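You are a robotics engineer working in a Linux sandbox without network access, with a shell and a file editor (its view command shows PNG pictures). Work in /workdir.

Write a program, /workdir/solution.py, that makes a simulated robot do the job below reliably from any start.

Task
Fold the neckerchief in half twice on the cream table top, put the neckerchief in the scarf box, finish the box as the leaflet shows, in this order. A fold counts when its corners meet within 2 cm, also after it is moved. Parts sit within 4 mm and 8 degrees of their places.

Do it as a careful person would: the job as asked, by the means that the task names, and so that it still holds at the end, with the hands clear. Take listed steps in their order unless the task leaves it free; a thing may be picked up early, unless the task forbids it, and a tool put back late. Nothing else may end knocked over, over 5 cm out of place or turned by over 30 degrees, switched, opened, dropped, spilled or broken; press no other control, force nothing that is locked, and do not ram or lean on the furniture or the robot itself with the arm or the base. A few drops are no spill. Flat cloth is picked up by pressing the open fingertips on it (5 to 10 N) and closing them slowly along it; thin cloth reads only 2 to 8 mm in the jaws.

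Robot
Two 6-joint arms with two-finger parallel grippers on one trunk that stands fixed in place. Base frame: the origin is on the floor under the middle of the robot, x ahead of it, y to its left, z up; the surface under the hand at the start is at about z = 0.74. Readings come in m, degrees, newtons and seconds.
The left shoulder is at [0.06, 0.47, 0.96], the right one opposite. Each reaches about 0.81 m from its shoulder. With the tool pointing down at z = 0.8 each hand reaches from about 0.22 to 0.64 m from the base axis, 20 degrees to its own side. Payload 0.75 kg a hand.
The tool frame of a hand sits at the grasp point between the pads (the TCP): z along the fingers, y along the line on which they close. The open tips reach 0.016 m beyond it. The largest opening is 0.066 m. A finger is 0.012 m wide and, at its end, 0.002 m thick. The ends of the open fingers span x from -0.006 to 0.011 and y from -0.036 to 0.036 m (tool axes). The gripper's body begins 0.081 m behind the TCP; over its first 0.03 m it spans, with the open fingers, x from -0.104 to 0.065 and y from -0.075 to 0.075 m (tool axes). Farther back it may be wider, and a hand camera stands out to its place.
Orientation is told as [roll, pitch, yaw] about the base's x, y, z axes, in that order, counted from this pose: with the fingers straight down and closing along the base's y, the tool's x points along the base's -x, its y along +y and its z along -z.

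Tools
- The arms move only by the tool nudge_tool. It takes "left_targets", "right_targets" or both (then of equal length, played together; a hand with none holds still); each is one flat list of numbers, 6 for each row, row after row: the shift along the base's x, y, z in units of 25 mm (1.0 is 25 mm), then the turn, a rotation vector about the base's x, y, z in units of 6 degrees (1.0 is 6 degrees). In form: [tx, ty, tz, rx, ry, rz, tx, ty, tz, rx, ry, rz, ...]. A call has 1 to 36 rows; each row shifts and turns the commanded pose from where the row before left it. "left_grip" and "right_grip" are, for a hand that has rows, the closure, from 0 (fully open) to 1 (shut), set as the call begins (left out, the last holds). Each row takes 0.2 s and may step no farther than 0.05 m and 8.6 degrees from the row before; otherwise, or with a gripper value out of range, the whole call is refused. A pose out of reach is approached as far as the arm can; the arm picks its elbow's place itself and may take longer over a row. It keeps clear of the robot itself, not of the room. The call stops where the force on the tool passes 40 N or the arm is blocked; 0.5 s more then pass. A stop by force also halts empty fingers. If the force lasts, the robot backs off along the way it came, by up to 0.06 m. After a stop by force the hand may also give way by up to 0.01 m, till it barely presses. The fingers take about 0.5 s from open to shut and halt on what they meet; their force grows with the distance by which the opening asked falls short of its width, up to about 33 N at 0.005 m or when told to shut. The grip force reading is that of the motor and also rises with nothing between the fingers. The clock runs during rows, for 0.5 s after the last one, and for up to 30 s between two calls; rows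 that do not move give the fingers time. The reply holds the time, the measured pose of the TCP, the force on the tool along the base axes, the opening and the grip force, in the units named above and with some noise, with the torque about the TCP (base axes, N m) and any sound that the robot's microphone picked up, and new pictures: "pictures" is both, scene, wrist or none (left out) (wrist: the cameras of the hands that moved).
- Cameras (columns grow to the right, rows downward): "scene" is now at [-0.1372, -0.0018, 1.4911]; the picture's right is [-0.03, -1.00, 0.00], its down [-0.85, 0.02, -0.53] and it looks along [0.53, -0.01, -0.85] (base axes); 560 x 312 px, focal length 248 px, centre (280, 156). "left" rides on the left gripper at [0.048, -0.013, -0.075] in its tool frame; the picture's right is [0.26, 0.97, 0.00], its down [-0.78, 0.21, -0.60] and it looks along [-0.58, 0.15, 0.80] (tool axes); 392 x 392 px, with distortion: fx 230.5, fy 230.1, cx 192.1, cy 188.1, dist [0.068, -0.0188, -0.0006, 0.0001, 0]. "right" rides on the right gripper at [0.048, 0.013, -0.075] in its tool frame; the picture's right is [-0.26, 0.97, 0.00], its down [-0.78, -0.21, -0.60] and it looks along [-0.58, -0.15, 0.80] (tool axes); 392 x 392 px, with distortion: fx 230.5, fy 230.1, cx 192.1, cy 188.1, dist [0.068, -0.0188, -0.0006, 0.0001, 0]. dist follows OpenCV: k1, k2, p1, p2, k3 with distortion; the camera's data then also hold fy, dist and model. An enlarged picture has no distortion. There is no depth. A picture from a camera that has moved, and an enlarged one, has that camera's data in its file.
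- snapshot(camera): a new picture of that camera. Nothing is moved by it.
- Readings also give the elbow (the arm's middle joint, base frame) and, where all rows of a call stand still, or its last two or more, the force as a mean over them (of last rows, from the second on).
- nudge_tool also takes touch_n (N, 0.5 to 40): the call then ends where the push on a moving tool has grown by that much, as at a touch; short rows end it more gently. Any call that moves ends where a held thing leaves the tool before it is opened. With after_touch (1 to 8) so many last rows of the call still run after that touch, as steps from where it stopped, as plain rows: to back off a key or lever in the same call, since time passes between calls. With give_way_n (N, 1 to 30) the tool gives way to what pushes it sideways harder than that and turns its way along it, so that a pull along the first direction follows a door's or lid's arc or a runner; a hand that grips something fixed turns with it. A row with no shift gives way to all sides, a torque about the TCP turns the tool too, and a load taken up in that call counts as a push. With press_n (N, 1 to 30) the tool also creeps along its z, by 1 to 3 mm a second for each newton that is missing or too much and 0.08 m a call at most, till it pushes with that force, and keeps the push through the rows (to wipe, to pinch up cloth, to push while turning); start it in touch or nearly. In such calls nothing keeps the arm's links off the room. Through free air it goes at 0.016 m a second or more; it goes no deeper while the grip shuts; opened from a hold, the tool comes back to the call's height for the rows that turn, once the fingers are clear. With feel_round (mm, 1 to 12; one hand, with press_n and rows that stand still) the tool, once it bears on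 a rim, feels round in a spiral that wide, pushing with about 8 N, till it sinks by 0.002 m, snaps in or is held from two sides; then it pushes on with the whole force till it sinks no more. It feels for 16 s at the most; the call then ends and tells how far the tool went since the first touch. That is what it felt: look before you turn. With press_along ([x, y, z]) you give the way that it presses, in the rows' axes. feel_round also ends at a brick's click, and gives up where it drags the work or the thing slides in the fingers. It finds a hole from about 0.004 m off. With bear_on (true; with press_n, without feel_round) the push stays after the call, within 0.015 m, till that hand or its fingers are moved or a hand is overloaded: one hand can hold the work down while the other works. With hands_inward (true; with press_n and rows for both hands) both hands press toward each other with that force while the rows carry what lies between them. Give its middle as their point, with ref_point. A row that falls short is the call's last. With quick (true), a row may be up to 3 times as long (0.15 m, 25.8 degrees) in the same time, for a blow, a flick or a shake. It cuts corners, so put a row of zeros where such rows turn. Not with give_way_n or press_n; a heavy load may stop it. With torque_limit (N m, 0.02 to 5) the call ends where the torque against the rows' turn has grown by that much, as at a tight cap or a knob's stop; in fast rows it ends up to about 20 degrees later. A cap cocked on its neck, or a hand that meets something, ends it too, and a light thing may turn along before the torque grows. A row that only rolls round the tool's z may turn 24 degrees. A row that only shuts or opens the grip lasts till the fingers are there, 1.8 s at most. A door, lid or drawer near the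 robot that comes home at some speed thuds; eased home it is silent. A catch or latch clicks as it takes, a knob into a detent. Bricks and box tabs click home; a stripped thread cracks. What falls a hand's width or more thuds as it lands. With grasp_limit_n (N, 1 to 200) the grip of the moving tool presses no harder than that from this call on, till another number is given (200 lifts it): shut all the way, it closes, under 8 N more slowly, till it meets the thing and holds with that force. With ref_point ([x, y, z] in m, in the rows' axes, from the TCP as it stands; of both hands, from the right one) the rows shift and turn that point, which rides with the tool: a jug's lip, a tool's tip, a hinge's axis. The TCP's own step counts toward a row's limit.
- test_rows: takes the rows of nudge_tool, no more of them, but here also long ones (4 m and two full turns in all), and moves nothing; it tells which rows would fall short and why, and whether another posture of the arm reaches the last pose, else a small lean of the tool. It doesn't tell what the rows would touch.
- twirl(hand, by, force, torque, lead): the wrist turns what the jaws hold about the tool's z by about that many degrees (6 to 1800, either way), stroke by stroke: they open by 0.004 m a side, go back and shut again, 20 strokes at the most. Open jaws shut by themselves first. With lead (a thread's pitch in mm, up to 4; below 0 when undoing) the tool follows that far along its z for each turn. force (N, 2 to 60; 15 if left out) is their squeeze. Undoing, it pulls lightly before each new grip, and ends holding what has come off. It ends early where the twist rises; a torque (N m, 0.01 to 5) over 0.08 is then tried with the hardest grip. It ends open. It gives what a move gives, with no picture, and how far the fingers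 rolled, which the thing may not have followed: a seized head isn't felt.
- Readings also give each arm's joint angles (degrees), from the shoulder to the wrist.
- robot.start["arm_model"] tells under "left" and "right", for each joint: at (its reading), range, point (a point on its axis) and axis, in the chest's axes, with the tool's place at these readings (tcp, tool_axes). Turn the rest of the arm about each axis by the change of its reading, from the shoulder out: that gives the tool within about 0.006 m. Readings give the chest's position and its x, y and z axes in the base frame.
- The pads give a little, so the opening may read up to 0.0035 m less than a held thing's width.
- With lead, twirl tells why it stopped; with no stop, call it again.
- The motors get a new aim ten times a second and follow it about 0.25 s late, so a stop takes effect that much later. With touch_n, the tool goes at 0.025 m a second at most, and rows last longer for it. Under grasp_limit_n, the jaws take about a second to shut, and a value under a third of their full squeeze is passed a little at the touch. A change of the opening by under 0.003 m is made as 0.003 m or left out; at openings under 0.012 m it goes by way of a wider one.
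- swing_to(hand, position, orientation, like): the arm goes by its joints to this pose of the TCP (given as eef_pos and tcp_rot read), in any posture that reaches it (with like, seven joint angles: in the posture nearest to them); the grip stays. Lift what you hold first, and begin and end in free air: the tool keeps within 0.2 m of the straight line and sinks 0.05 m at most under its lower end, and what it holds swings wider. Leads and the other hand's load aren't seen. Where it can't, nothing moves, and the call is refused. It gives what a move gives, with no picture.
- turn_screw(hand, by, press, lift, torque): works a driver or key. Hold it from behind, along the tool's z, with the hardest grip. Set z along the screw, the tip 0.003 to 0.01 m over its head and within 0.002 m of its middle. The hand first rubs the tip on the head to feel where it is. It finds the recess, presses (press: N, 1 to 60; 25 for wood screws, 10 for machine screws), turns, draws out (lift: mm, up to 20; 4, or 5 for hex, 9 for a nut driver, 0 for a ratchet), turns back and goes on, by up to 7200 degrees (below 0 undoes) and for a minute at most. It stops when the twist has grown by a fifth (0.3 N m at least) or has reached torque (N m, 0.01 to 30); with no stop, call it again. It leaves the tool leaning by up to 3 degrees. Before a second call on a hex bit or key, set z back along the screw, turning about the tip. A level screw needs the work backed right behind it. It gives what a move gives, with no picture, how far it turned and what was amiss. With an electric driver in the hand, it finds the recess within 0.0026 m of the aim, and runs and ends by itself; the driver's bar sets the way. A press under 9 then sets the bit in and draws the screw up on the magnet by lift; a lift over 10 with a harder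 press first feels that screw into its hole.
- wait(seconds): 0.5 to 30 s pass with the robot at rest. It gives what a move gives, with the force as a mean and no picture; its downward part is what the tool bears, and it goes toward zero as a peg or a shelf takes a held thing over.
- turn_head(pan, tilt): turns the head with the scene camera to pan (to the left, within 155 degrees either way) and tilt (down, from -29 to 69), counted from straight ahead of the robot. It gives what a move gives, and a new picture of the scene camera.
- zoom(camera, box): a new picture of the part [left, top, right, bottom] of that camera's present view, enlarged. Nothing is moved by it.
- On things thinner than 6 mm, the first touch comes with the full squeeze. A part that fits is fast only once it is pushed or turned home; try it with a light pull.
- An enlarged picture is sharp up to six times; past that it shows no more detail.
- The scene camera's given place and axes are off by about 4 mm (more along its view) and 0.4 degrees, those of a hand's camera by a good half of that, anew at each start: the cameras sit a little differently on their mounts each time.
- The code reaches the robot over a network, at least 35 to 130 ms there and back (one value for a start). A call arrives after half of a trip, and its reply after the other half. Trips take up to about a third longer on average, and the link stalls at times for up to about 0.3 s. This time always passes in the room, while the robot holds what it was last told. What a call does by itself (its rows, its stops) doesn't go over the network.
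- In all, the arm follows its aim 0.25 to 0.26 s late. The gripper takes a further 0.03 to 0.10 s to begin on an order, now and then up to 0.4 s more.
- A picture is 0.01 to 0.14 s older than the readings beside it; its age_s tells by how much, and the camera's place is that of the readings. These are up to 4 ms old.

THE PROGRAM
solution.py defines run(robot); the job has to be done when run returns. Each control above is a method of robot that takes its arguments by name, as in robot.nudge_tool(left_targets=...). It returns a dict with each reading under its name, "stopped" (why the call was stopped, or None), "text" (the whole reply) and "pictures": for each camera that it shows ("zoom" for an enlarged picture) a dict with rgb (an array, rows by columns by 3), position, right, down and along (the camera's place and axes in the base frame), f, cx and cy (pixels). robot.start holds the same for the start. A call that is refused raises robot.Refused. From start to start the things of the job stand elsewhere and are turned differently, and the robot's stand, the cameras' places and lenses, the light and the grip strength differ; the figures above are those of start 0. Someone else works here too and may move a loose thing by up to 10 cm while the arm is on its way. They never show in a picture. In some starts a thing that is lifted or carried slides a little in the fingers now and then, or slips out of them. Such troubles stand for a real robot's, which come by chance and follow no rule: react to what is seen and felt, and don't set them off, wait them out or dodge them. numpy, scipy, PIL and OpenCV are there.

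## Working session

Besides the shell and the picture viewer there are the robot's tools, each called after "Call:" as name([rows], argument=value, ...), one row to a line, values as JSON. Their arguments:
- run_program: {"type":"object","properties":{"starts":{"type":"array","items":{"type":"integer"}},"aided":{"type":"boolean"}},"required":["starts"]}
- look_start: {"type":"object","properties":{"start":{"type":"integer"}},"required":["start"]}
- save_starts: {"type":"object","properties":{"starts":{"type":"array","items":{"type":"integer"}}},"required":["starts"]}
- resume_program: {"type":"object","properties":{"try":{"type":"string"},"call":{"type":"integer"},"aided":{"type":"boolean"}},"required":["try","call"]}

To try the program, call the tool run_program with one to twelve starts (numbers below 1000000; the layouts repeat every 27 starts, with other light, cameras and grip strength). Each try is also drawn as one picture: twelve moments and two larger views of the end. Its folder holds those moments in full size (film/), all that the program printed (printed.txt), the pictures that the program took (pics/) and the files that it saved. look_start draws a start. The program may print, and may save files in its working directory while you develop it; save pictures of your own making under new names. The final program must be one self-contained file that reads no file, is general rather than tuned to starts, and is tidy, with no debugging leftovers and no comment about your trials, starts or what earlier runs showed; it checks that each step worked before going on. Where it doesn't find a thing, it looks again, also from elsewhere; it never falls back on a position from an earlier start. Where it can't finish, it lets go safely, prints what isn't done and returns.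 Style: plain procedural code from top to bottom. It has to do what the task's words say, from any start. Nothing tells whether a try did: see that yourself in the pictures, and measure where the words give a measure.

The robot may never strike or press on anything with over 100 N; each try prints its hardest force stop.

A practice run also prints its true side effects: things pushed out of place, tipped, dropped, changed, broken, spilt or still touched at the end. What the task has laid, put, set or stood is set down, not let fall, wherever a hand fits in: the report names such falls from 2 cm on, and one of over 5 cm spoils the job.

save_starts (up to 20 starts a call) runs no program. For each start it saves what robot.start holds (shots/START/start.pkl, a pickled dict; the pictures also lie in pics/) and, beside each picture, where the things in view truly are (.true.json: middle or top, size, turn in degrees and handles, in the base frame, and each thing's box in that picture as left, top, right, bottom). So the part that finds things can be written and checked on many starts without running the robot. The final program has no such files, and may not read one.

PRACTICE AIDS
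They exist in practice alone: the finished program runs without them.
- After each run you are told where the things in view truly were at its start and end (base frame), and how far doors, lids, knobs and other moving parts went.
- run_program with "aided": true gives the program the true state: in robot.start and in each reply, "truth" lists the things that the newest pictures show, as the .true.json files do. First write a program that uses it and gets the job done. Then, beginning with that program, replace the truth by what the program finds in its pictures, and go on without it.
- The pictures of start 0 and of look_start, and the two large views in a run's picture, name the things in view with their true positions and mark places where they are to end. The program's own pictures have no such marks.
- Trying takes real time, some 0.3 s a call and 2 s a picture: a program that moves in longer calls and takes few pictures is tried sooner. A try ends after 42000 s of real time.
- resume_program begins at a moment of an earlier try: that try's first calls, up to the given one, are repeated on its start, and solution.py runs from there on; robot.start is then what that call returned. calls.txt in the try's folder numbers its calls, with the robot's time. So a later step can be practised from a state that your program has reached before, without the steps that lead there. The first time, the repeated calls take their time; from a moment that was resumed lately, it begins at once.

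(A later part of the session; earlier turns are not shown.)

```bash
cd /workdir && cat dev/p1_core.py dev/p8_dev.py dev/x_util.py
```

```text
"""Folds the neckerchief twice, packs it and five small gifts into the scarf box, and puts the lid on.

All lengths are in metres in the base frame and all angles in degrees, joint angles (radians) apart.
"""
import cv2
import numpy as np
from scipy.ndimage import map_coordinates
from scipy.optimize import least_squares
from scipy.spatial import ConvexHull
from scipy.spatial.transform import Rotation

HANDS = ("left", "right")
SIDE = {"left": 1, "right": -1}
OTHER = {"left": "right", "right": "left"}
JOINTS = [0, 1, 3, 4, 5, 6]                 # the third of the seven readings is no joint
UP = np.array([0.0, 0.0, 1.0])
FINGERS_DOWN = np.diag([-1.0, 1.0, -1.0])
TIP = 0.016                                 # fingertips beyond the TCP
JAWS = 0.066                                # widest opening

W = {}                                      # the robot, its last reply and all that has been measured


class Trouble(Exception):
    """A step that cannot be finished."""


# ---------------------------------------------------------------- geometry

def unit(v):
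    v = np.asarray(v, float)
    return v / max(np.linalg.norm(v), 1e-12)


def dist(a, b):
    return float(np.linalg.norm(np.asarray(a, float) - np.asarray(b, float)))


def wrap(angle, period=360.0):
    return (angle + period / 2) % period - period / 2


def heading(angle):
    return np.array([np.cos(np.radians(angle)), np.sin(np.radians(angle))])


def bearing(v):
    return float(np.degrees(np.arctan2(v[1], v[0])))


def turn(rotvec):
    return cv2.Rodrigues(np.asarray(rotvec, float))[0]


def turn_of(matrix):
    return Rotation.from_matrix(matrix).as_rotvec()


def frame(position, rotation=None):
    T = np.eye(4)
    T[:3, 3] = position
    if rotation is not None:
        T[:3, :3] = rotation
    return T


def apply(T, points):
    return np.asarray(points, float) @ T[:3, :3].T + T[:3, 3]


def shifted(T, by):
    return frame(T[:3, 3] + by, T[:3, :3])


def above(xy, height):
    """The point that lies `height` over the table at xy."""
    return np.array([xy[0], xy[1], W["table"] + height])


def flat_frame(place, height=0.0):
    """The frame of a thing that lies level at place = (x, y, yaw)."""
    return frame(above(place, height), turn(UP * np.radians(place[2])))


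def tool_pose(point, yaw, lean=0.0, toward=None, depth=TIP):
    """The TCP pose that has the point `depth` along the fingers at `point`.

    The jaws close across the direction `yaw`; the fingers lean by `lean` toward the direction `toward`.
    """
    axis = np.append(heading((yaw if toward is None else toward) - 90), 0)
    R = turn(axis * np.radians(lean)) @ turn(UP * np.radians(yaw)) @ FINGERS_DOWN
    return frame(np.asarray(point, float) - depth * R[:, 2], R)


def between(A, B, t):
    R = turn(t * turn_of(B[:3, :3] @ A[:3, :3].T)) @ A[:3, :3]
    return frame(A[:3, 3] * (1 - t) + B[:3, 3] * t, R)


def gap(A, B):
    """The distance and the angle between two poses."""
    return dist(A[:3, 3], B[:3, 3]), float(np.degrees(np.linalg.norm(turn_of(B[:3, :3] @ A[:3, :3].T))))


# ---------------------------------------------------------------- the arms

def load_arms(start):
    chest = np.array(start["chest position"])
    for hand in HANDS:
        model = start["arm_model"][hand]
        W[hand] = {
            "at": np.radians(model["at"])[JOINTS],
            "range": np.radians(model["range"])[JOINTS],
            "axes": np.array([unit(model["axis"][j]) for j in JOINTS]),
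            "points": np.array(model["point"])[JOINTS] + chest,
            "tool": frame(model["tcp"] + chest, Rotation.from_matrix(np.array(model["tool_axes"]).T).as_matrix()),
            "offsets": np.zeros(6),         # true joint angles minus their readings
            "base": np.eye(4),              # true place of the whole arm, from its given one
            "mount": np.eye(4),             # true place of the hand's camera, from its given one
        }


def chain(hand, q):
    """The tool pose at the joint angles q, with each joint's axis and a point on it."""
    arm, T, axes, points = W[hand], np.eye(4), [], []
    for axis, point, angle in zip(arm["axes"], arm["points"], q - arm["at"]):
        axes.append(T[:3, :3] @ axis)
        points.append(apply(T, point))
        R = turn(axis * angle)
        T = T @ frame(point - R @ point, R)
    return T @ arm["tool"], np.array(axes), np.array(points)


def shoulder(hand):
    return W[hand]["points"][1]


def outward(hand, point):
    """The direction from the hand's shoulder to a point."""
    return bearing(np.asarray(point)[:2] - shoulder(hand)[:2])


def solve_arm(hand, goal, seed=None, margin=3.0):
    """True joint angles, elbow up, that give the pose; None if the arm cannot take it."""
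    goal = np.linalg.inv(W[hand]["base"]) @ goal
    if seed is None:
        waist = np.radians(outward(hand, goal[:3, 3] - 0.2 * goal[:3, 2])) * W[hand]["axes"][0][2]
        q = np.array([waist, 0.3, 1.4, 0.0, 1.2, 0.0])
        T, axes, _ = chain(hand, q)
        x = turn(np.cross(goal[:3, 2], T[:3, 2])) @ goal[:3, 0]
        q[5] = np.arctan2(np.cross(T[:3, 0], x) @ axes[5], T[:3, 0] @ x)
    else:
        q = np.array(seed)
    for _ in range(40):
        T, axes, points = chain(hand, q)
        error = np.r_[goal[:3, 3] - T[:3, 3], 0.2 * turn_of(goal[:3, :3] @ T[:3, :3].T)]
        if np.linalg.norm(error) < 2e-5:
            break
        J = np.vstack([np.cross(axes, T[:3, 3] - points).T, 0.2 * axes.T])
        step = np.linalg.solve(J.T @ J + 1e-5 * np.eye(6), J.T @ error)
        q += step * min(1.0, 0.3 / np.abs(step).max())
    else:
        return None
    if seed is None:
        q[5] = wrap(q[5], 2 * np.pi)
    low, high = W[hand]["range"].T
    room = np.radians(margin)
    if (q < low + room).any() or (q > high - room).any():
        return None
    if q[2] < np.radians(20) + room or q[2] > np.radians(155):
        return None                         # stretched or folded up
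    if margin >= 0 and (q[4] < np.radians(12) or abs(q[3]) > np.radians(100)):
        return None                         # close to a wrist flip
    return q


def reaches(hand, *poses, margin=3.0):
    """Whether the arm can pass through these poses, one after the other."""
    q = None
    for T in poses:
        q = solve_arm(hand, T, q, margin)
        if q is None:
            return False
    return True


def read_joints(hand, reply=None):
    return np.radians((reply or W["reply"])[hand + "_joint angles"])[JOINTS]


def read_pose(hand, reply=None):
    reply = reply or W["reply"]
    R = Rotation.from_euler("xyz", reply[hand + "_tcp_rot"], degrees=True).as_matrix()
    return frame(reply[hand + "_eef_pos"], R @ FINGERS_DOWN)


def correction(hand, q, errors):
    """What takes a pose as read at the joint readings q to the true one."""
    return errors["base"] @ chain(hand, q + errors["offsets"])[0] @ np.linalg.inv(chain(hand, q)[0])


def pose(hand):
    """The true pose of the TCP."""
    return correction(hand, read_joints(hand), W[hand]) @ read_pose(hand)


def tips(hand):
    return apply(pose(hand), [0, 0, TIP])


def yaw_of(hand):
    """The yaw that the hand has once its lean is taken out, within half a turn of the way from its shoulder."""
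    R = pose(hand)[:3, :3]
    R = turn(unit(np.cross(R[:, 2], -UP)) * np.arccos(np.clip(-R[2, 2], -1, 1))) @ R
    out = outward(hand, tips(hand))
    return out + wrap(bearing(-R[:, 0]) - out)


def opening(hand):
    return W["reply"][hand + "_grip_width"]


# ---------------------------------------------------------------- moving

def nudge(rows, grips=None, **options):
    """One call of nudge_tool. rows: for each hand (n, 6) steps in metres and radians; grips: openings."""
    scale = np.array([1 / 0.025] * 3 + [np.degrees(1) / 6] * 3)
    for hand, steps in rows.items():
        options[hand + "_targets"] = (np.asarray(steps, float) * scale).ravel().tolist()
    for hand, width in (grips or {}).items():
        options[hand + "_grip"] = float(np.clip(1 - width / JAWS, 0, 1))
    W["reply"] = W["robot"].nudge_tool(**options)
    return W["reply"]


def still(hands, count=1, grips=None, **options):
    return nudge({hand: np.zeros((count, 6)) for hand in hands}, grips, **options)


def play(postures, rest=0, grips=None, **options):
    """Takes the arms through true joint angles, one set a row, and then rests for some rows."""
    rows = {}
    for hand, path in postures.items():
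        poses = [chain(hand, q - W[hand]["offsets"])[0] for q in path]
        poses.insert(0, chain(hand, read_joints(hand))[0])
        poses[0][:3, 3] = read_pose(hand)[:3, 3]
        rows[hand] = [np.r_[B[:3, 3] - A[:3, 3], turn_of(B[:3, :3] @ A[:3, :3].T)] for A, B in zip(poses, poses[1:])]
        rows[hand] += [np.zeros(6)] * rest
    count = len(next(iter(rows.values())))
    calls = -(-count // 36)
    for k, part in enumerate(np.array_split(np.arange(count), calls)):
        chosen = {key: value for key, value in options.items() if key != "pictures" or k == calls - 1}
        reply = nudge({hand: [steps[i] for i in part] for hand, steps in rows.items()}, grips, **chosen)
        if reply["stopped"]:
            break
    return reply


def posture(hand):
    return read_joints(hand) + W[hand]["offsets"]


def glide(paths, step=0.03, **options):
    """Moves each hand along straight lines through its list of poses; the hands keep time."""
    now = {hand: pose(hand) for hand in paths}
    postures = {hand: [posture(hand)] for hand in paths}
    for goals in zip(*paths.values()):
        gaps = [gap(now[hand], goal) for hand, goal in zip(paths, goals)]
        count = int(np.ceil(max(max(d / step, a / (18.0 if options.get("quick") else 7.0), 0.01) for d, a in gaps)))
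        for hand, goal in zip(paths, goals):
            for i in range(1, count + 1):
                q = solve_arm(hand, between(now[hand], goal, i / count), postures[hand][-1], margin=-3.0)
                if q is None:
                    raise Trouble(f"the {hand} arm cannot follow its path")
                postures[hand].append(q)
            now[hand] = goal
    return play({hand: path[1:] for hand, path in postures.items()}, **options)


def swing(goals, step=0.04, **options):
    """Moves the hands by their joints to these poses, never lower on the way than at the lower end."""
    ends = {}
    for hand, goal in goals.items():
        ends[hand] = solve_arm(hand, goal, margin=0.0)
        if ends[hand] is None:
            raise Trouble(f"the {hand} arm cannot reach {np.round(goal[:3, 3], 2)}")
    t = np.linspace(0, 1, 25)[:, None]
    count = 1
    for hand, end in ends.items():
        poses = [chain(hand, q)[0] for q in posture(hand) * (1 - t) + end * t]
        pace = max(max(d / step, a / 7.5) for d, a in map(gap, poses, poses[1:]))
        count = max(count, int(np.ceil(pace * 24)))
    postures = {}
    for hand, end in ends.items():
        t = np.linspace(0, 1, count + 1)[1:, None]
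        floor = min(pose(hand)[2, 3], goals[hand][2, 3])
        postures[hand] = []
        for q in posture(hand) * (1 - t) + end * t:
            T = W[hand]["base"] @ chain(hand, q)[0]
            raised = solve_arm(hand, shifted(T, UP * (floor - T[2, 3])), q, -3.0) if T[2, 3] < floor else None
            postures[hand].append(q if raised is None else raised)
    return play(postures, **options)


def settle(goals, within=0.002, tries=3, **options):
    """Corrects what sag and friction have left between the hands and their goals."""
    for _ in range(tries):
        off = [hand for hand in goals if gap(pose(hand), goals[hand])[0] > within]
        if not off:
            break
        glide({hand: [goals[hand]] for hand in off}, step=0.01, rest=1, **options)


def rest_pose(hand):
    return tool_pose(shoulder(hand) + [0.24, 0.2 * SIDE[hand], 0.06], 0)


def park(*hands, **options):
    """Takes the hands up and out to the sides, where they hide nothing from the head camera."""
    hands = [hand for hand in hands if gap(pose(hand), rest_pose(hand))[0] > 0.03]
    low = {hand: [shifted(pose(hand), UP * (W["table"] + 0.13 - tips(hand)[2]))]
           for hand in hands if tips(hand)[2] < W["table"] + 0.11}
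    low = {hand: path for hand, path in low.items() if reaches(hand, pose(hand), *path, margin=-3.0)}
    if low:
        glide(low)
    if hands:
        swing({hand: rest_pose(hand) for hand in hands}, **options)


# ---------------------------------------------------------------- the cameras

def given_frame(picture):
    axes = np.stack([picture["right"], picture["down"], picture["along"]], 1)
    return frame(picture["position"], Rotation.from_matrix(axes).as_matrix())


def view_of(picture, camera):
    """A picture together with the true place of its camera."""
    view = {"rgb": picture["rgb"], "camera": camera, "given": given_frame(picture), "dist": picture.get("dist"),
            "f": np.array([picture["f"], picture.get("fy", picture["f"])]),
            "centre": np.array([picture["cx"], picture["cy"]])}
    if camera != "scene":
        view["q"] = read_joints(camera)
        view["tool"] = pose(camera)
        view["opening"] = opening(camera)
    view["T"] = camera_frame(view, W[camera])
    return view


def camera_frame(view, errors):
    T = view["given"] @ errors["mount"]
    return T if view["camera"] == "scene" else correction(view["camera"], view["q"], errors) @ T


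def distort(view, xy):
    if view["dist"] is None:
        return xy
    k1, k2, p1, p2, k3 = view["dist"]
    x, y = xy[..., 0], xy[..., 1]
    r = np.minimum(x * x + y * y, 2.5)
    gain = 1 + k1 * r + k2 * r ** 2 + k3 * r ** 3
    return np.stack([x * gain + 2 * p1 * x * y + p2 * (r + 2 * x * x),
                     y * gain + p1 * (r + 2 * y * y) + 2 * p2 * x * y], -1)


def project(view, points, T=None):
    """Pixel coordinates of points; the middle of the first pixel is (0.5, 0.5)."""
    T = view["T"] if T is None else T
    local = (np.asarray(points, float) - T[:3, 3]) @ T[:3, :3]
    return distort(view, local[..., :2] / np.maximum(local[..., 2:], 1e-3)) * view["f"] + view["centre"]


def rays(view, pixels):
    seen = (np.asarray(pixels, float) - view["centre"]) / view["f"]
    xy = seen.copy()
    for _ in range(6):
        xy += seen - distort(view, xy)
    return np.concatenate([xy, np.ones_like(xy[..., :1])], -1) @ view["T"][:3, :3].T


def on_level(view, pixels, height):
    """Where the rays through these pixels pass at `height` over the table."""
    way, eye = rays(view, pixels), view["T"][:3, 3]
    return eye + way * ((W["table"] + height - eye[2]) / np.minimum(way[..., 2:], -1e-3))


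def sample(image, pixels):
    return map_coordinates(image, [pixels[..., 1] - 0.5, pixels[..., 0] - 0.5], order=1, mode="nearest")


def in_picture(view, pixels, border=1):
    rows, columns = view["rgb"].shape[:2]
    return ((pixels > border) & (pixels < np.array([columns, rows]) - border)).all(-1)


def look():
    W["overview"] = view_of(W["robot"].snapshot(camera="scene")["pictures"]["scene"], "scene")
    return W["overview"]


def look_at(points, border=0.02):
    """An enlarged picture from the head camera that shows these points and a border round them."""
    wide = W["overview"]
    points = np.atleast_2d(points)
    pixels = project(wide, np.vstack([points + d for d in np.vstack([np.eye(3), -np.eye(3)]) * border]))
    size = np.array(wide["rgb"].shape[1::-1])
    half = size / 2 * np.clip((np.ptp(pixels, axis=0) / size).max(), 1 / 6, 0.9)
    middle = np.clip((pixels.min(0) + pixels.max(0)) / 2, half, size - half)
    box = np.round(np.r_[middle - half, middle + half]).astype(int).tolist()
    return view_of(W["robot"].zoom(camera="scene", box=box)["pictures"]["zoom"], "scene")


def hand_view(hand):
    """The picture that came with the last reply, or a new one."""
    pictures = W["reply"]["pictures"]
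    return view_of((pictures if hand in pictures else W["robot"].snapshot(camera=hand)["pictures"])[hand], hand)


def plan_of(view, low, high, height, cell):
    """The picture redrawn from above at `height` over the table: rows go with x, columns with y."""
    x, y = np.meshgrid(np.arange(low[0], high[0], cell), np.arange(low[1], high[1], cell), indexing="ij")
    pixels = project(view, np.stack([x, y, np.full_like(x, W["table"] + height)], -1))
    where = (pixels - 0.5).astype(np.float32)
    return cv2.remap(view["rgb"], where[..., 0], where[..., 1], cv2.INTER_LINEAR), in_picture(view, pixels)


def learn_tint(view):
    """Notes the colour of the cream table top in this camera: colours are told relative to it."""
    rgb, seen = plan_of(view, (0.25, -0.6), (0.7, 0.6), 0.0, 0.005)
    colours = rgb[seen].astype(float)
    light = colours[:, 1] > 0.7 * np.percentile(colours[:, 1], 90)
    W[view["camera"]]["tint"] = np.median(colours[light], 0)


def colour(view, rgb=None, blur=0.8):
    """Redness, blueness and lightness (logarithms; the table top has zero of each)."""
    rgb = cv2.GaussianBlur((view["rgb"] if rgb is None else rgb).astype(np.float32), (0, 0), blur)
    tint = W[view["camera"]]["tint"]
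    r, g, b = np.moveaxis(np.log(rgb / tint + 0.04), -1, 0) - np.log(1.04)
    return r - g, b - g, np.maximum(np.maximum(r, g), b)


def navy(view, rgb=None):
    red, blue, light = colour(view, rgb)
    return (blue - red > 0.4) & (red < 0.05) & (blue > 0.25) & (light < -0.1)


# ======== development only
import pickle, base64, zlib, time
np.set_printoptions(precision=3, suppress=True, linewidth=200)
LOG = open("log.txt", "w")
CALLS = [0]
def note(*a):
    print("%.0f #%d" % (W["reply"]["time_s"], CALLS[0]), *a, file=LOG, flush=True)
class Tap:
    def __init__(self, robot): self._r = robot; self.start = robot.start; self.Refused = robot.Refused
    def __getattr__(self, name):
        def call(**kw):
            r = getattr(self._r, name)(**kw); CALLS[0] += 1
            if r.get("truth"):
                for t in r["truth"]: TRUTH[t["name"] + ("" if "centre" in t else " top")] = t
            if r.get("stopped") and "as much as was asked" not in r["stopped"] or "short" in r["text"]:
                note("!!", name, r.get("stopped"), [l for l in r["text"].split("\n") if "short" in l])
            for l in r["text"].split("\n"):
                if "sound" in l or "hear" in l: note("~~", l)
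            return r
        return call
TRUTH = {}
def mark(name):
    if "MOCK" in globals(): return
    pickle.dump(({k: v for k, v in W.items() if k != "robot" and isinstance(k, str)}, CALLS[0]), open("mark_%03d_%s.pkl" % (CALLS[0], name), "wb"))
    note("MARK", name, CALLS[0])
def dump(name, obj):
    pickle.dump((obj, {k: v for k, v in W.items() if k != "robot" and isinstance(k, str)}, dict(TRUTH)), open("%03d_%s.pkl" % (CALLS[0], name), "wb"))
def begin(robot):
    if STATE:
        st = robot.start
        key = min(STATE, key=lambda k: abs(k[-1] - st.get("time_s", k[-1])) + (np.abs(np.array(k[:-1]) - st["left_joint angles"]).sum() if "left_joint angles" in st else 0))
        state, n = pickle.loads(zlib.decompress(base64.b64decode(STATE[key])))
        W.update(state); W["robot"] = Tap(robot); CALLS[0] = n; W["reply"]["pictures"] = {}
        if "left_eef_pos" in robot.start: W["reply"] = robot.start
        note("resumed", n, list(st)[:6]); look()
        return False
    W.update(robot=Tap(robot), reply=robot.start, table=0.74, scene={"mount": np.eye(4)})
    load_arms(robot.start)
    return True
def oc(tag=''):
    look()
    if 'neckerchief' not in TRUTH: return None
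    t=TRUTH['neckerchief']; note(tag,np.array(t['own_corners']).ravel(),t['lies_open']); return np.array(t['own_corners'])
def st(tag,h):
    r=W['reply']; note(tag,tips(h),r[h+'_ft_force'],r[h+'_grip_width'],r[h+'_gripper_force'])
PEEK=[0]
def peek(tag,hands):
    if PEEK[0]:
        for h in hands: dump("peek_%s_%s"%(tag,h),hand_view(h))
def meet(tag):
    c=oc(tag)
    if c is not None:
        d=sorted((round(1000*dist(c[i],c[j])),i,j) for i in range(4) for j in range(i)); note(tag,'MEET',d[:2],'max',d[-1][0])
    return c
OFFSET={'left':0,'right':0}
def hanging(tag):
    c=oc()
    if c is None: return
    for h in HANDS:
        t=tips(h); k=np.argsort(abs(c[:,1]-t[1]))[:2]; note(tag,h,k,[(c[i]-t)*1000 for i in sorted(k)])
OPT={}
import os
def pick(options):
    k=len(os.listdir('/workdir/runs')); note('PICK',k,options[k%len(options)]); return options[k%len(options)]
C0=[None]
def drawn(tag):
    c=oc()
    if c is not None and C0[0] is not None: note('DRAWN',tag,((c-C0[0])[:,1]*1000).round())
SHOTS=[]
def where():
    import traceback, sys
    return '<'.join(f.name for f in traceback.extract_tb(sys.exc_info()[2])[::-1])
def true_state(plan):
    c=meet('STATE'); dump('state',plan['view'])
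    if c is None: return 'open'
    d=sorted(dist(c[i],c[j]) for i in range(4) for j in range(i))
    if d[-1]<.02: return 'twice'
    o=TRUTH['neckerchief']['lies_open']
    if d[1]<.02 and .34<d[2] and d[-1]<.42 and .42<o<.58: return 'once'
    return 'open'
def zone(V, c=(.42, 0), b=.25): V.append(look_at([above(c, 0)], b))
def brief(tag,h,t0):
    r=W['reply']
    note(tag,'dt %.1f'%(r['time_s']-t0),'z %.4f'%tips(h)[2],'tilt %.1f %.1f'%tuple(np.degrees(pose(h)[2,[1,0]])),'fz',r[h+'_ft_force'][2],'w',r[h+'_grip_width'],'F',r[h+'_gripper_force'])
def crop(v): return {'rgb':cv2.resize(v['rgb'][10:290,56:336],(312,312))}
def guarded(f):
    def run(robot):
        V=[]; begin(robot)
        try: f(V)
        except Exception as e:
            import traceback; note('EXC',' | '.join(l.strip() for l in traceback.format_exc().split('\n') if '~' not in l and '^' not in l)[-420:])
        dump('x',V)
    return run
```

```bash
cd /workdir && python3 tmp/us.py 105 4 7 10; python3 tmp/tr.py 6 0.8 105_4 105_7 105_10; cat tmp/tr.py; cat tmp/us.py
```

```text
105_start4 n1/2 
   #113 FROM_HEAP lC w22 !!short n0/0 
   #137 FROM_HEAP lb n0/0 
   #145 FROM_HEAP lb n0/0
105_start7 n0/0 
   #132 FROM_HEAP rb w21 ~ ~ ~ ~ lb w21 PC ~ ~ ~ n1/2 
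   #216 FROM_HEAP rb cl0.92 n1/2 
   #224 FROM_HEAP rb w39 ~ ~ ~ ~ ~ n0/0
105_start10 n1/2 
   #135 FROM_HEAP rC w105 n1/0 
   #158 FROM_HEAP rb w20 ~ lC w20 PC ~ rC w27 t333 n0/0 
   #243 FROM_HEAP lb w126 n0/0
import sys; sys.path.insert(0,'/workdir/dev')
from off import *
# tr.py cols scale run_start[:from-to] ... : heap, trail and state views in order, with numbered true corners and holds
ims=[]
for a in sys.argv[3:]:
    d,_,rng=a.partition(':'); D=run_dir(d); lo,hi=map(int,rng.split('-')) if rng else (0,9999); num=lambda f:int(f.split('/')[-1].split('_')[0])
    F=sorted([f for k in('state','trail') for f in glob.glob(D+'/*_%s.pkl'%k) if 'mark' not in f],key=num); tipsF=sorted(glob.glob(D+'/*_tip.pkl'),key=num)
    for i,f in enumerate(F):
        if not lo<=num(f)<=hi: continue
        v,T=load(f); y=cloth_middle(); plan=cloth_plan(v,np.array([.2,y-.27]),np.array([.68,y+.27])); sc=float(sys.argv[2])
        im=draw_corners(v,plan,find_corners(plan,.6),None,sc); c=.0015/sc
        def px(p): q=(np.asarray(p)[:2]-plan['low'])/c; return (int(im.shape[1]-1-q[1]),int(im.shape[0]-1-q[0]))
        if 'neckerchief' in T:
            for k,p in enumerate(T['neckerchief']['own_corners']):
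                q=px(on_level(v,project(v,np.array(p)),.002)); cv2.circle(im,q,2,(0,255,255),1); cv2.putText(im,str(k),(q[0]+3,q[1]+10),0,.4,(0,255,255),1)
        for t in tipsF:
            if num(f)<=num(t)<(num(F[i+1]) if i+1<len(F) else 9999): cv2.circle(im,px(pickle.load(open(t,'rb'))[0][2][0]),5,(255,0,255),2)
        cv2.putText(im,'%s %s'%(d,f.split('/')[-1][:-4]),(3,14),0,.45,(0,0,255),1); ims.append(im)
montage('/workdir/tmp/a.png',ims,int(sys.argv[1]))
import sys,glob,re
for d in sorted(glob.glob('/workdir/runs/%s_start*'%sys.argv[1]),key=lambda d:int(d.split('start')[1])):
    if len(sys.argv)>2 and d.split('start')[1] not in sys.argv[2:]: continue
    out=[]
    for l in open(d+'/log.txt'):
        p=l.split()
        if len(p)<3: continue
        k=p[2]
        if k=='STEP': out.append('\n   %s %s'%(p[1],p[3].replace('spread_','').upper()))
        elif k=='NODES': out.append('n%s/%s'%(p[3],p[4]))
        elif k=='HOLD': out.append(p[3][0]+('C' if p[4]=='corner' else 'b'))
        elif k=='lifted': out.append('w'+'/'.join('%d'%round(float(x)*1e4) for x in re.findall(r'[\d.]+',' '.join(p[3:]))))
        elif k=='TRAILED' and p[3]!='MEET': out.append('~')
        elif k=='MARK' and p[3]=='PC': out.append('PC')
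        elif k=='taut': out.append('t%d'%float(re.findall(r'[\d.]+',l)[-1]))
        elif k=='edge': out.append('len%.2f'%float(p[4]))
        elif k in('TROUBLE','EXC') and 'not folded' not in l: out.append('!'+' '.join(p[3:])[:90])
        elif k=='!!': out.append('!!'+('slip' if 'left the tool' in l else 'force' if 'force' in l else 'short' if 'short' in l else ' '.join(p[3:])[:40]))
        elif k=='close' and p[3]=='look' and float(p[-1])>=.6: out.append('cl%s'%p[-1])
        elif k in('laidA','laidB','BOXED','END') and p[3]=='MEET':
            n=re.findall(r'\((\d+),',l); out.append('%s[%s]'%(k,'/'.join(n) if k=='laidA' else p[-1]))
        elif k=='STATE' and p[3]=='MEET':
            n=re.findall(r'\((\d+),',l)
            if int(n[1])<50: out.append('S[%s/%s]'%('/'.join(n),p[-1]))
        elif k in('ONCE','TWICE'): out.append(k+str([round(float(x)) for x in re.findall(r'-?[\d.]+(?:e[+-]\d+)?|inf',l.split('[')[1].split(']')[0].replace('inf','999'))]).replace(' ',''))
        elif k=='DONE' and p[3]!='calibrate': out.append('DONE:'+p[3])
    print(d.split('/')[-1],' '.join(out))
```

View /workdir/tmp/a.png

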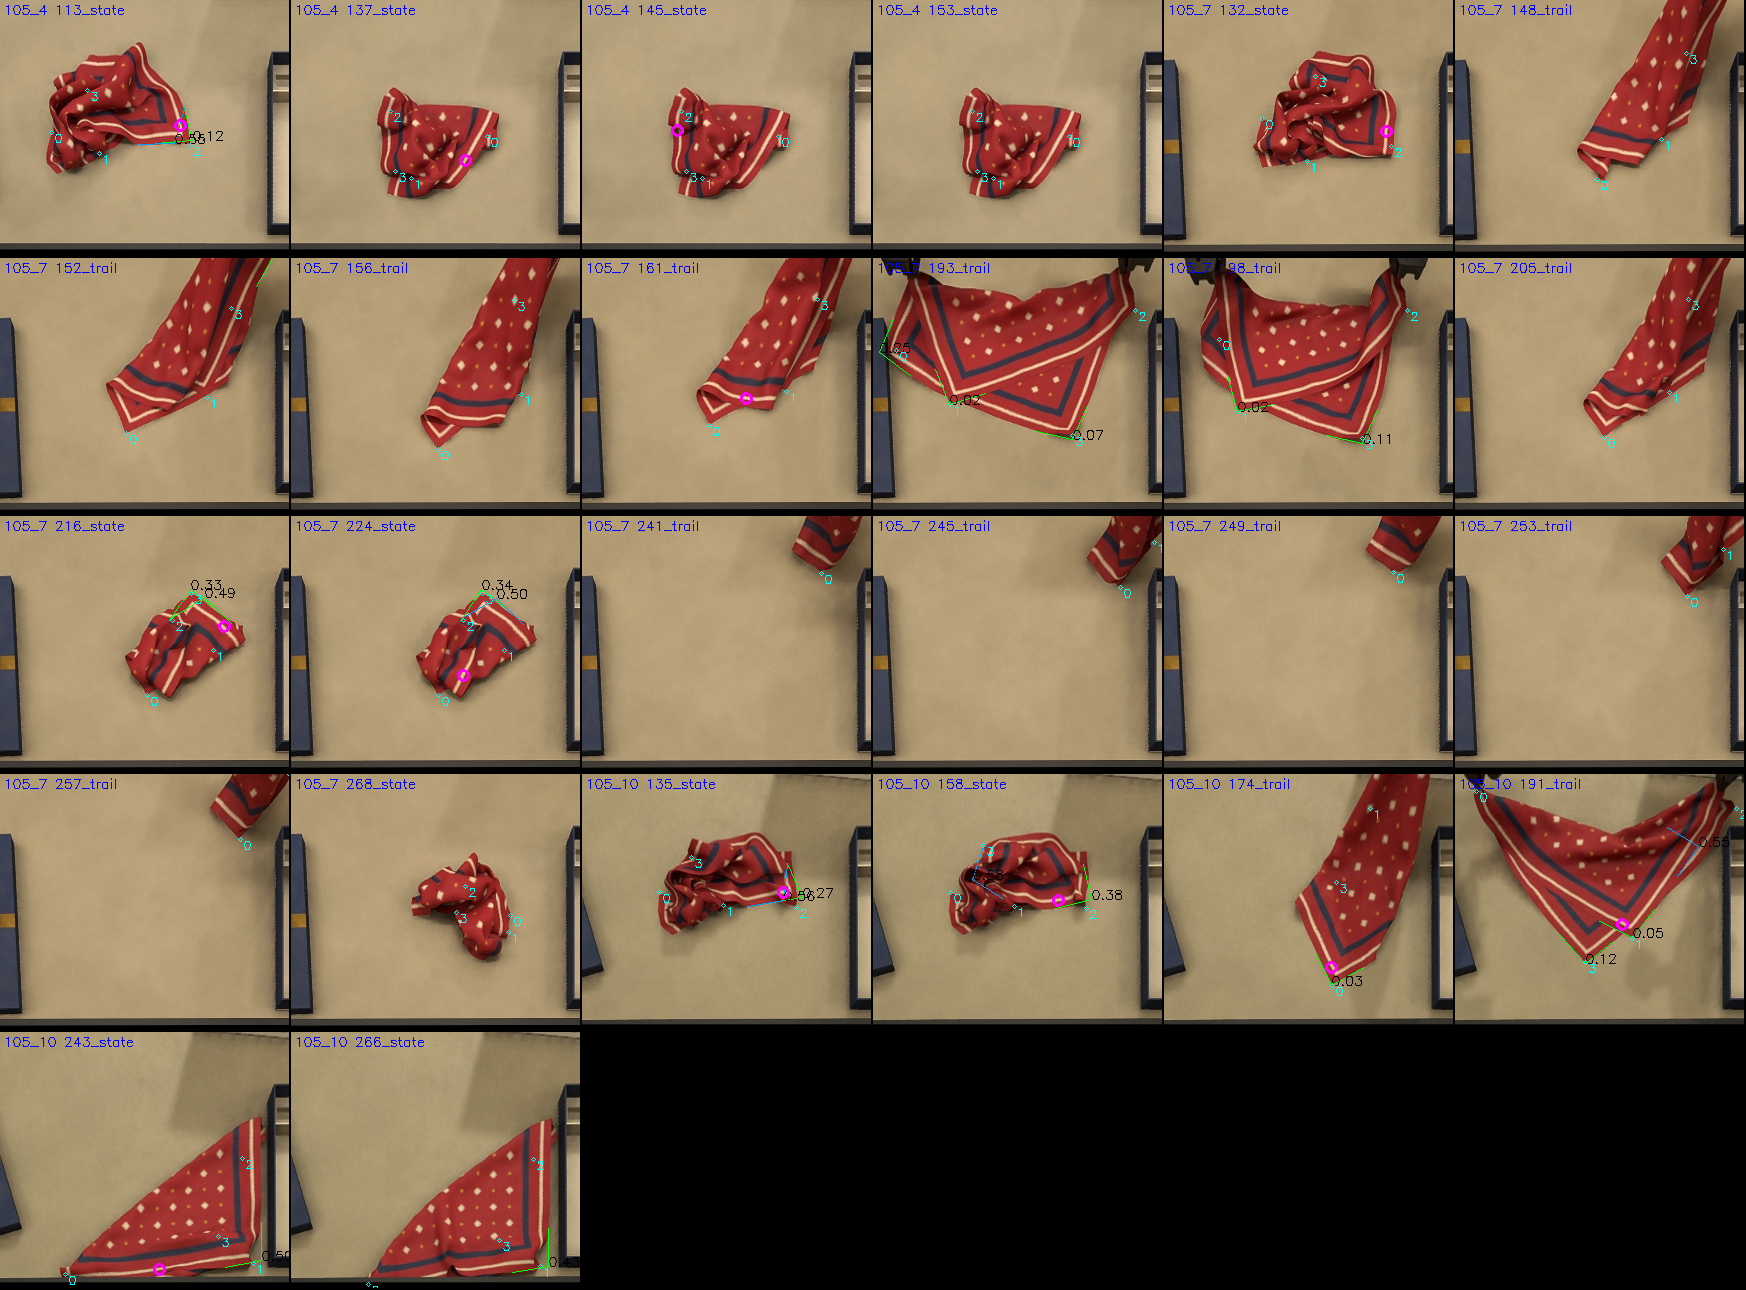

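```bash
cd /workdir && grep -n "" runs/105_start4/log.txt | sed -n '/STEP/,$p' | cut -c1-260 | head -50; echo; grep -n "" runs/105_start10/log.txt | sed -n '/STEP/,$p' | cut -c1-220 | head -70
```

```text
41:183 #113 STEP spread_from_heap
42:183 #113 HOLD left corner [0.443 0.002] 104 -6 cost 0.8 twist 49
43:196 #114 close look left [-5.361 -0.407] 0.05
44:202 #121 down [array([-1.437, -1.181,  0.967])]
45:206 #123 pressed [array([ 0.362, -3.639,  1.165])]
46:212 #124 pinched [('left', 0.0022)]
47:213 #125 lifted [0.0022]
48:220 #127 !! nudge_tool None ['left hand out of reach, approached as far as the arm can: row 9 (row 9: the arm is stretched; short by 0.008 m and 5.0 degrees)']
49:222 #127 haul [array([169.,  49., -49.])] [0.0022]
50:227 #128 haul [array([-12.,   5.,   3.])] [0.0022]
51:236 #135 MARK look 135
52:236 #136 NODES 0 0
53:236 #137 STATE [ 0.423 -0.028  0.741  0.344  0.114  0.741  0.466  0.153  0.747  0.357  0.144  0.741] 0.2
54:236 #137 STATE MEET [(33, 3, 1), (110, 3, 2)] max 186
55:236 #137 STEP spread_from_heap
56:236 #137 HOLD left  [0.377 0.014] 58 0 cost 5.2 twist 1
57:247 #138 close look left [-12.88    6.436] 0.05
58:254 #143 MARK look 143
59:254 #144 NODES 0 0
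60:254 #145 STATE [ 0.423 -0.028  0.741  0.344  0.114  0.741  0.466  0.153  0.747  0.357  0.144  0.741] 0.2
61:254 #145 STATE MEET [(33, 3, 1), (110, 3, 2)] max 186
62:254 #145 STEP spread_from_heap
63:254 #145 HOLD left  [0.433 0.161] -82 0 cost 5.2 twist -11
64:264 #146 close look left [-14.856  -1.165] 0.40
65:269 #151 MARK look 151
66:269 #152 NODES 0 0
67:269 #153 STATE [ 0.423 -0.028  0.741  0.344  0.114  0.741  0.466  0.153  0.747  0.357  0.144  0.741] 0.2
68:269 #153 STATE MEET [(33, 3, 1), (110, 3, 2)] max 186
69:269 #153 EXC fold_into_box Trouble('the neckerchief is not folded and in the box') fold_into_box<stage

46:223 #135 STEP spread_from_heap
47:223 #135 HOLD right corner [ 0.456 -0.136] 9 0 cost 1.5 twist -52
48:235 #136 close look right [-3.173  0.253] 0.09
49:241 #143 down [array([-1.217, -0.963,  0.238])]
50:245 #145 pressed [array([0.439, 0.316, 0.86 ])]
51:250 #146 stuck [0.0122]
52:252 #147 pinched [('right', 0.0116)]
53:253 #148 lifted [0.0105]
54:264 #156 MARK look 156
55:264 #157 NODES 1 0
56:264 #158 STATE [ 0.455  0.096  0.743  0.432 -0.023  0.741  0.422 -0.157  0.748  0.545  0.034  0.741] 0.22
57:264 #158 STATE MEET [(109, 3, 0), (121, 1, 0)] max 255
58:264 #158 STEP spread_from_heap
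59:264 #158 HOLD right  [ 0.442 -0.106] 8 0 cost 3.5 twist -3
60:276 #159 close look right [-0.985 -0.691] 0.03
61:282 #166 down [array([3.07 , 1.682, 5.981])]
62:286 #168 pressed [array([4.04 , 2.39 , 1.509])]
63:291 #169 pinched [('right', 0.002)]
64:292 #170 lifted [0.002]
65:303 #172 haul [array([ 9., 11., 14.])] [0.002]
66:309 #173 haul [array([-5., -2.,  3.])] [0.002]
67:309 #175 TRAILED [ 0.282 -0.074  0.741  0.613 -0.145  0.742  0.617 -0.198  0.96   0.476 -0.081  0.741] 0.28
68:309 #175 TRAILED MEET [(151, 3, 1), (194, 3, 0)] max 419
69:309 #175 HOLD left corner [ 0.317 -0.072] -65 6 cost 1.6 twist -47
70:317 #176 close look left [-4.252  0.447] 0.00
71:324 #183 down [array([ 0.765, -0.624,  4.063])]
72:328 #185 pressed [array([ 2.391, -4.267,  1.225])]
73:333 #186 pinched [('left', 0.002)]
74:334 #187 lifted [0.002]
75:334 #187 MARK PC 187
76:341 #188 haul [array([  4., -15.,  18.]), array([4., 3., 6.])] [0.002, 0.002]
77:341 #189 hang0 [ 0.193  0.162  1.182  0.184 -0.089  0.939  0.178 -0.264  1.139  0.194  0.007  0.895] 0.22
78:347 #190 haul [array([-9.,  7., -6.]), array([-9., -4., -7.])] [0.002, 0.002]
79:347 #192 TRAILED [ 0.597  0.189  0.79   0.371 -0.091  0.741  0.593 -0.278  0.764  0.325 -0.002  0.741] 0.44
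80:347 #192 TRAILED MEET [(100, 3, 1), (291, 2, 1)] max 468
81:352 #194 HOLD right corner [ 0.397 -0.073] -27 0 cost 0.3 twist -39
82:356 #195 close look right [-0.643  1.346] 0.01
83:363 #202 down [array([2.919, 3.957, 6.104])]
84:369 #209 down [array([-1.353, -1.68 ,  1.724])]
85:375 #216 down [array([-0.736, -0.484,  1.634])]
86:379 #218 pressed [array([1.599, 2.384, 1.073])]
87:384 #219 stuck [0.0061]
88:386 #220 pinched [('right', 0.0031)]
89:387 #221 lifted [0.0027]
90:392 #222 haul [array([  9.,  -5., -11.]), array([ 7., 10., -4.])] [0.002, 0.0027]
91:401 #231 taut [240.721 253.123 263.576 276.869 288.777 301.267 312.44  323.52  333.091]
92:405 #232 haul [array([-4., -1.,  6.]), array([-4., -2.,  5.])] [0.002, 0.0027]
93:405 #233 hang1 [ 0.664  0.144  1.092  0.655 -0.204  1.093  0.623 -0.22   0.875  0.668 -0.184  1.024] 0.14
94:405 #233 MARK hang1 233
95:408 #234 haul [array([2., 6., 9.]), array([ 2., -4., 14.])] [0.002, 0.0031]
96:416 #241 MARK look 241
97:416 #242 NODES 0 0
98:416 #243 STATE [ 0.225  0.12   0.741  0.245 -0.233  0.741  0.443 -0.213  0.741  0.292 -0.166  0.749] 0.41
99:416 #243 STATE MEET [(82, 3, 1), (158, 3, 2)] max 398
100:416 #243 STEP spread_from_heap
101:416 #243 HOLD left  [ 0.234 -0.057] 9 -8 cost 2.9 twist 6
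102:429 #244 close look left [-4.108  2.744] 0.40
103:435 #251 down [array([-0.462,  0.104,  2.364])]
104:439 #253 pressed [array([ 1.647, -4.991,  1.311])]
105:444 #254 stuck [0.0136]
106:446 #255 pinched [('left', 0.0133)]
107:447 #256 lifted [0.0126]
108:459 #264 MARK look 264
109:459 #265 NODES 0 0
110:459 #266 STATE [ 0.206  0.096  0.741  0.239 -0.227  0.741  0.441 -0.213  0.741  0.285 -0.149  0.746] 0.42
111:459 #266 STATE MEET [(91, 3, 1), (169, 3, 2)] max 388
112:459 #266 EXC fold_into_box Trouble('the neckerchief is not folded and in the box') fold_into_box<stage
```

```bash
cd /workdir && python3 tmp/us.py 105 3 12 13 14 15 16 17 19 21; for s in 3 12 15 19; do echo == $s; sed -n '/STEP second_fold/,$p' runs/105_start$s/log.txt | cut -c1-170 | grep -v MARK | head -32; done
```

```text
105_start3 n0/0 
   #151 FROM_HEAP rb w22 ~ lC w22 PC ~ rC w22 t296 n4/49 
   #219 FIRST_FOLD w22/22 laidA[15/18] n2/21 S[15/18/399] ONCE[5,-4,14] ONCE[10,4,11] 
   #246 SECOND_FOLD laidB[38] n1/9 S[8/20/37] TWICE[7,-5,-4,-10]
105_start12 n1/0 
   #146 FROM_HEAP rC w22 ~ lb w20 PC ~ lC !!short w20 t302 n3/44 
   #217 FIRST_FOLD w20/22 laidA[6/14] n2/21 S[6/14/399] ONCE[8,6,10] ONCE[0,-3,6] 
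   #253 SECOND_FOLD n2/21 S[6/13/396] ONCE[8,5,12] ONCE[0,-3,5]
105_start13 n1/3 
   #167 FROM_HEAP rC w23 ~ lC w23 PC ~ lC w23 t297 n2/42 
   #252 BY_EDGE w36/23 len0.33 t302 n4/46 
   #287 FIRST_FOLD w23/23 laidA[10/24] n2/21 S[11/23/401] ONCE[8,2,16] ONCE[6,-3,14]
105_start14 n1/2 
   #165 FROM_HEAP rC w19 ~ lC w21 PC ~ rC w32 !!short ~ rb w32 ~ rb w22 PC ~ rC w18 t301 n3/47 
   #298 FIRST_FOLD w21/22 laidA[14/34] n3/21 S[14/34/404] ONCE[8,-1,12] ONCE[-8,-1,0] 
   #341 BY_EDGE w27/22 len0.33 t315 n3/44
105_start15 n0/0 
   #115 FROM_HEAP rb w20 ~ lC w20 PC ~ rC w20 t327 n4/49 
   #199 FIRST_FOLD w23/23 laidA[12/17] n2/21 S[12/17/399] ONCE[8,-1,14] ONCE[12,6,15] 
   #228 SECOND_FOLD laidB[14] n1/9 S[8/9/14] TWICE[4,7,-4,-4]
105_start16 n0/0 
   #135 FROM_HEAP rb w22 ~ ~ ~ lC w16 PC ~ rC w22 t339 n3/38 
   #214 BY_EDGE w38/22 len0.33 t299 n4/49 
   #246 FIRST_FOLD w22/20 laidA[12/22] n2/21 S[13/21/397] ONCE[7,-3,9] ONCE[10,2,13]
105_start17 n0/0 
   #146 FROM_HEAP rb w21 ~ lC w21 PC ~ ~ ~ rC w21 PC ~ ~ ~ lC w23 PC ~ lC w21 t336 n5/49 
   #284 FIRST_FOLD w21/23 laidA[12/31] n2/21 S[11/31/394] ONCE[5,-1,10] ONCE[6,-4,13] 
   #320 SECOND_FOLD laidB[65] n1/9 S[4/36/65] TWICE[0,23,25,-21]
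105_start19 n1/0 
   #113 FROM_HEAP rC w21 ~ lC w22 PC ~ lC w22 t298 n3/47 
   #198 FIRST_FOLD w21/22 laidA[10/15] n2/21 S[9/16/398] ONCE[11,3,19] ONCE[4,-2,10] 
   #227 SECOND_FOLD n2/21 S[10/15/391] ONCE[12,3,16] ONCE[4,-2,11]
105_start21 !!force n1/3 
   #176 FROM_HEAP rC w23 ~ lb w19 PC ~ lC w23 t300 n4/49 
   #248 FIRST_FOLD w23/23 laidA[14/44] n2/21 S[14/44/401] ONCE[10,5,12] ONCE[9,-2,17] 
   #291 SECOND_FOLD laidB[37] n1/9 S[8/10/37] TWICE[-2,4,-5,-1]
== 3
413 #246 STEP second_fold
422 #247 close look right [-0.86 -0.04] 0.00
428 #254 down [array([0.092, 0.809, 3.307])]
431 #256 pressed [array([3.203, 2.968, 6.28 ])]
431 #257 step [ 3.894  8.     3.    -1.947]
437 #264 down [array([1.594, 0.86 , 4.358])]
441 #266 pressed [array([3.424, 2.883, 6.209])]
441 #267 step [ 3.702  8.5    4.    -1.101]
446 #268 pinched [('right', 0.002)]
455 #271 close look left [ 8.22  -1.151] 0.09
461 #278 down [array([0.432, 1.139, 1.877])]
465 #280 pressed [array([ 0.937, -0.562,  0.771])]
471 #281 pinched [('left', 0.0025)]
471 #281 length 0.17439141506706737
476 #282 bar [array([-2., -2., -6.]), array([ 5., -1., -7.])] [0.0022, 0.0017]
478 #283 bar [array([-2., -1., -5.]), array([-0.,  3., -6.])] [0.0022, 0.0017]
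478 #284 hangB [0.636 0.068 0.75  0.62  0.08  0.751 0.582 0.042 0.741 0.595 0.048 0.741] 0.08
482 #285 bar [array([-1.,  7., -8.]), array([-8., -6.,  7.])] [0.0022, 0.0017]
482 #286 laidB [ 0.561 -0.01   0.747  0.549  0.005  0.754  0.527 -0.014  0.741  0.524 -0.006  0.741] 0.24
482 #286 laidB MEET [(9, 3, 2), (20, 1, 0)] max 38
498 #297 NODES 1 9
498 #298 STATE [0.581 0.02  0.749 0.565 0.03  0.755 0.551 0.004 0.741 0.546 0.01  0.741] 0.27
498 #298 STATE MEET [(8, 3, 2), (20, 1, 0)] max 37
498 #298 TWICE [ 6.863 -4.897 -3.809 -9.601] 0.2616962524654832
498 #298 EXC fold_into_box Trouble('the neckerchief is not folded and in the box') fold_into_box<stage
== 12
408 #253 STEP second_fold
418 #254 close look right [0.434 0.109] 0.00
424 #261 down [array([ 0.612, -1.024,  1.458])]
428 #263 pressed [array([1.048, 0.401, 6.034])]
428 #264 step [ 1.104  3.5   -1.5   -2.802]
436 #273 NODES 2 21
436 #274 STATE [ 0.445  0.16   0.741  0.449  0.156  0.741  0.459 -0.236  0.741  0.449 -0.228  0.744] 0.51
436 #274 STATE MEET [(6, 1, 0), (13, 3, 2)] max 396
436 #274 ONCE [ 7.966  5.375 11.676]
436 #274 ONCE [ 0.475 -2.935  4.775]
436 #274 middle [ 0.    -0.915 -0.399  0.27   2.031]
436 #274 EXC fold_into_box Trouble('the neckerchief is not folded and in the box') fold_into_box<stage
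== 15
372 #228 STEP second_fold
382 #229 close look right [-1.107  0.314] 0.00
388 #236 down [array([1.159, 1.184, 5.692])]
392 #238 pressed [array([2.748, 2.932, 7.81 ])]
392 #239 step [ 1.369  7.5    2.75  -0.684]
397 #240 pinched [('right', 0.0023)]
406 #243 close look left [ 3.33  -4.875] 0.27
412 #250 down [array([0.763, 1.798, 2.36 ])]
416 #252 pressed [array([ 1.827, -1.188,  1.65 ])]
421 #253 pinched [('left', 0.0032)]
421 #253 length 0.17400200046182596
426 #254 bar [array([-2., -3., -6.]), array([  4.,  -1., -12.])] [0.0035, 0.002]
429 #255 bar [array([ 1., -0., -6.]), array([  2.,  -0., -13.])] [0.0035, 0.002]
429 #256 hangB [0.636 0.124 0.756 0.627 0.127 0.765 0.585 0.076 0.741 0.585 0.079 0.742] 0.09
432 #257 bar [array([-0.,  7., -5.]), array([-7., -6., 12.])] [0.0035, 0.002]
432 #258 laidB [0.543 0.016 0.747 0.531 0.015 0.746 0.538 0.011 0.741 0.544 0.018 0.741] 0.23
432 #258 laidB MEET [(6, 3, 0), (9, 2, 0)] max 14
447 #271 NODES 1 9
447 #272 STATE [0.561 0.05  0.748 0.55  0.046 0.746 0.558 0.044 0.741 0.561 0.053 0.741] 0.27
447 #272 STATE MEET [(8, 3, 0), (9, 3, 2)] max 14
447 #272 TWICE [ 4.435  7.316 -3.605 -3.78 ] 0.2549375410913873
447 #272 EXC fold_into_box Trouble('the neckerchief is not folded and in the box') fold_into_box<stage
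== 19
367 #227 STEP second_fold
377 #228 close look right [-0.415  0.154] 0.00
383 #235 down [array([-1.037, -2.439,  0.366])]
389 #242 down [array([-0.456, -0.941,  1.657])]
393 #244 pressed [array([1.777, 2.956, 6.882])]
393 #245 step [ 0.693  6.5   -6.    -8.596]
400 #252 down [array([-0.443, -3.239, -0.301])]
407 #259 down [array([-0.51 , -0.651,  1.542])]
410 #261 pressed [array([-0.259, -0.456,  5.811])]
410 #262 step [-1.036  4.     1.5    1.018]
418 #263 pinched [('right', 0.0)]
426 #272 NODES 2 21
426 #273 STATE [ 0.422  0.158  0.742  0.432  0.156  0.741  0.444 -0.232  0.741  0.431 -0.23   0.749] 0.51
426 #273 STATE MEET [(10, 1, 0), (15, 3, 2)] max 391
426 #273 ONCE [12.237  3.224 16.335]
426 #273 ONCE [ 4.129 -2.042 10.698]
426 #273 middle [ 0.    -0.462 -0.191  1.517  0.473]
426 #273 EXC fold_into_box Trouble('the neckerchief is not folded and in the box') fold_into_box<stage
```

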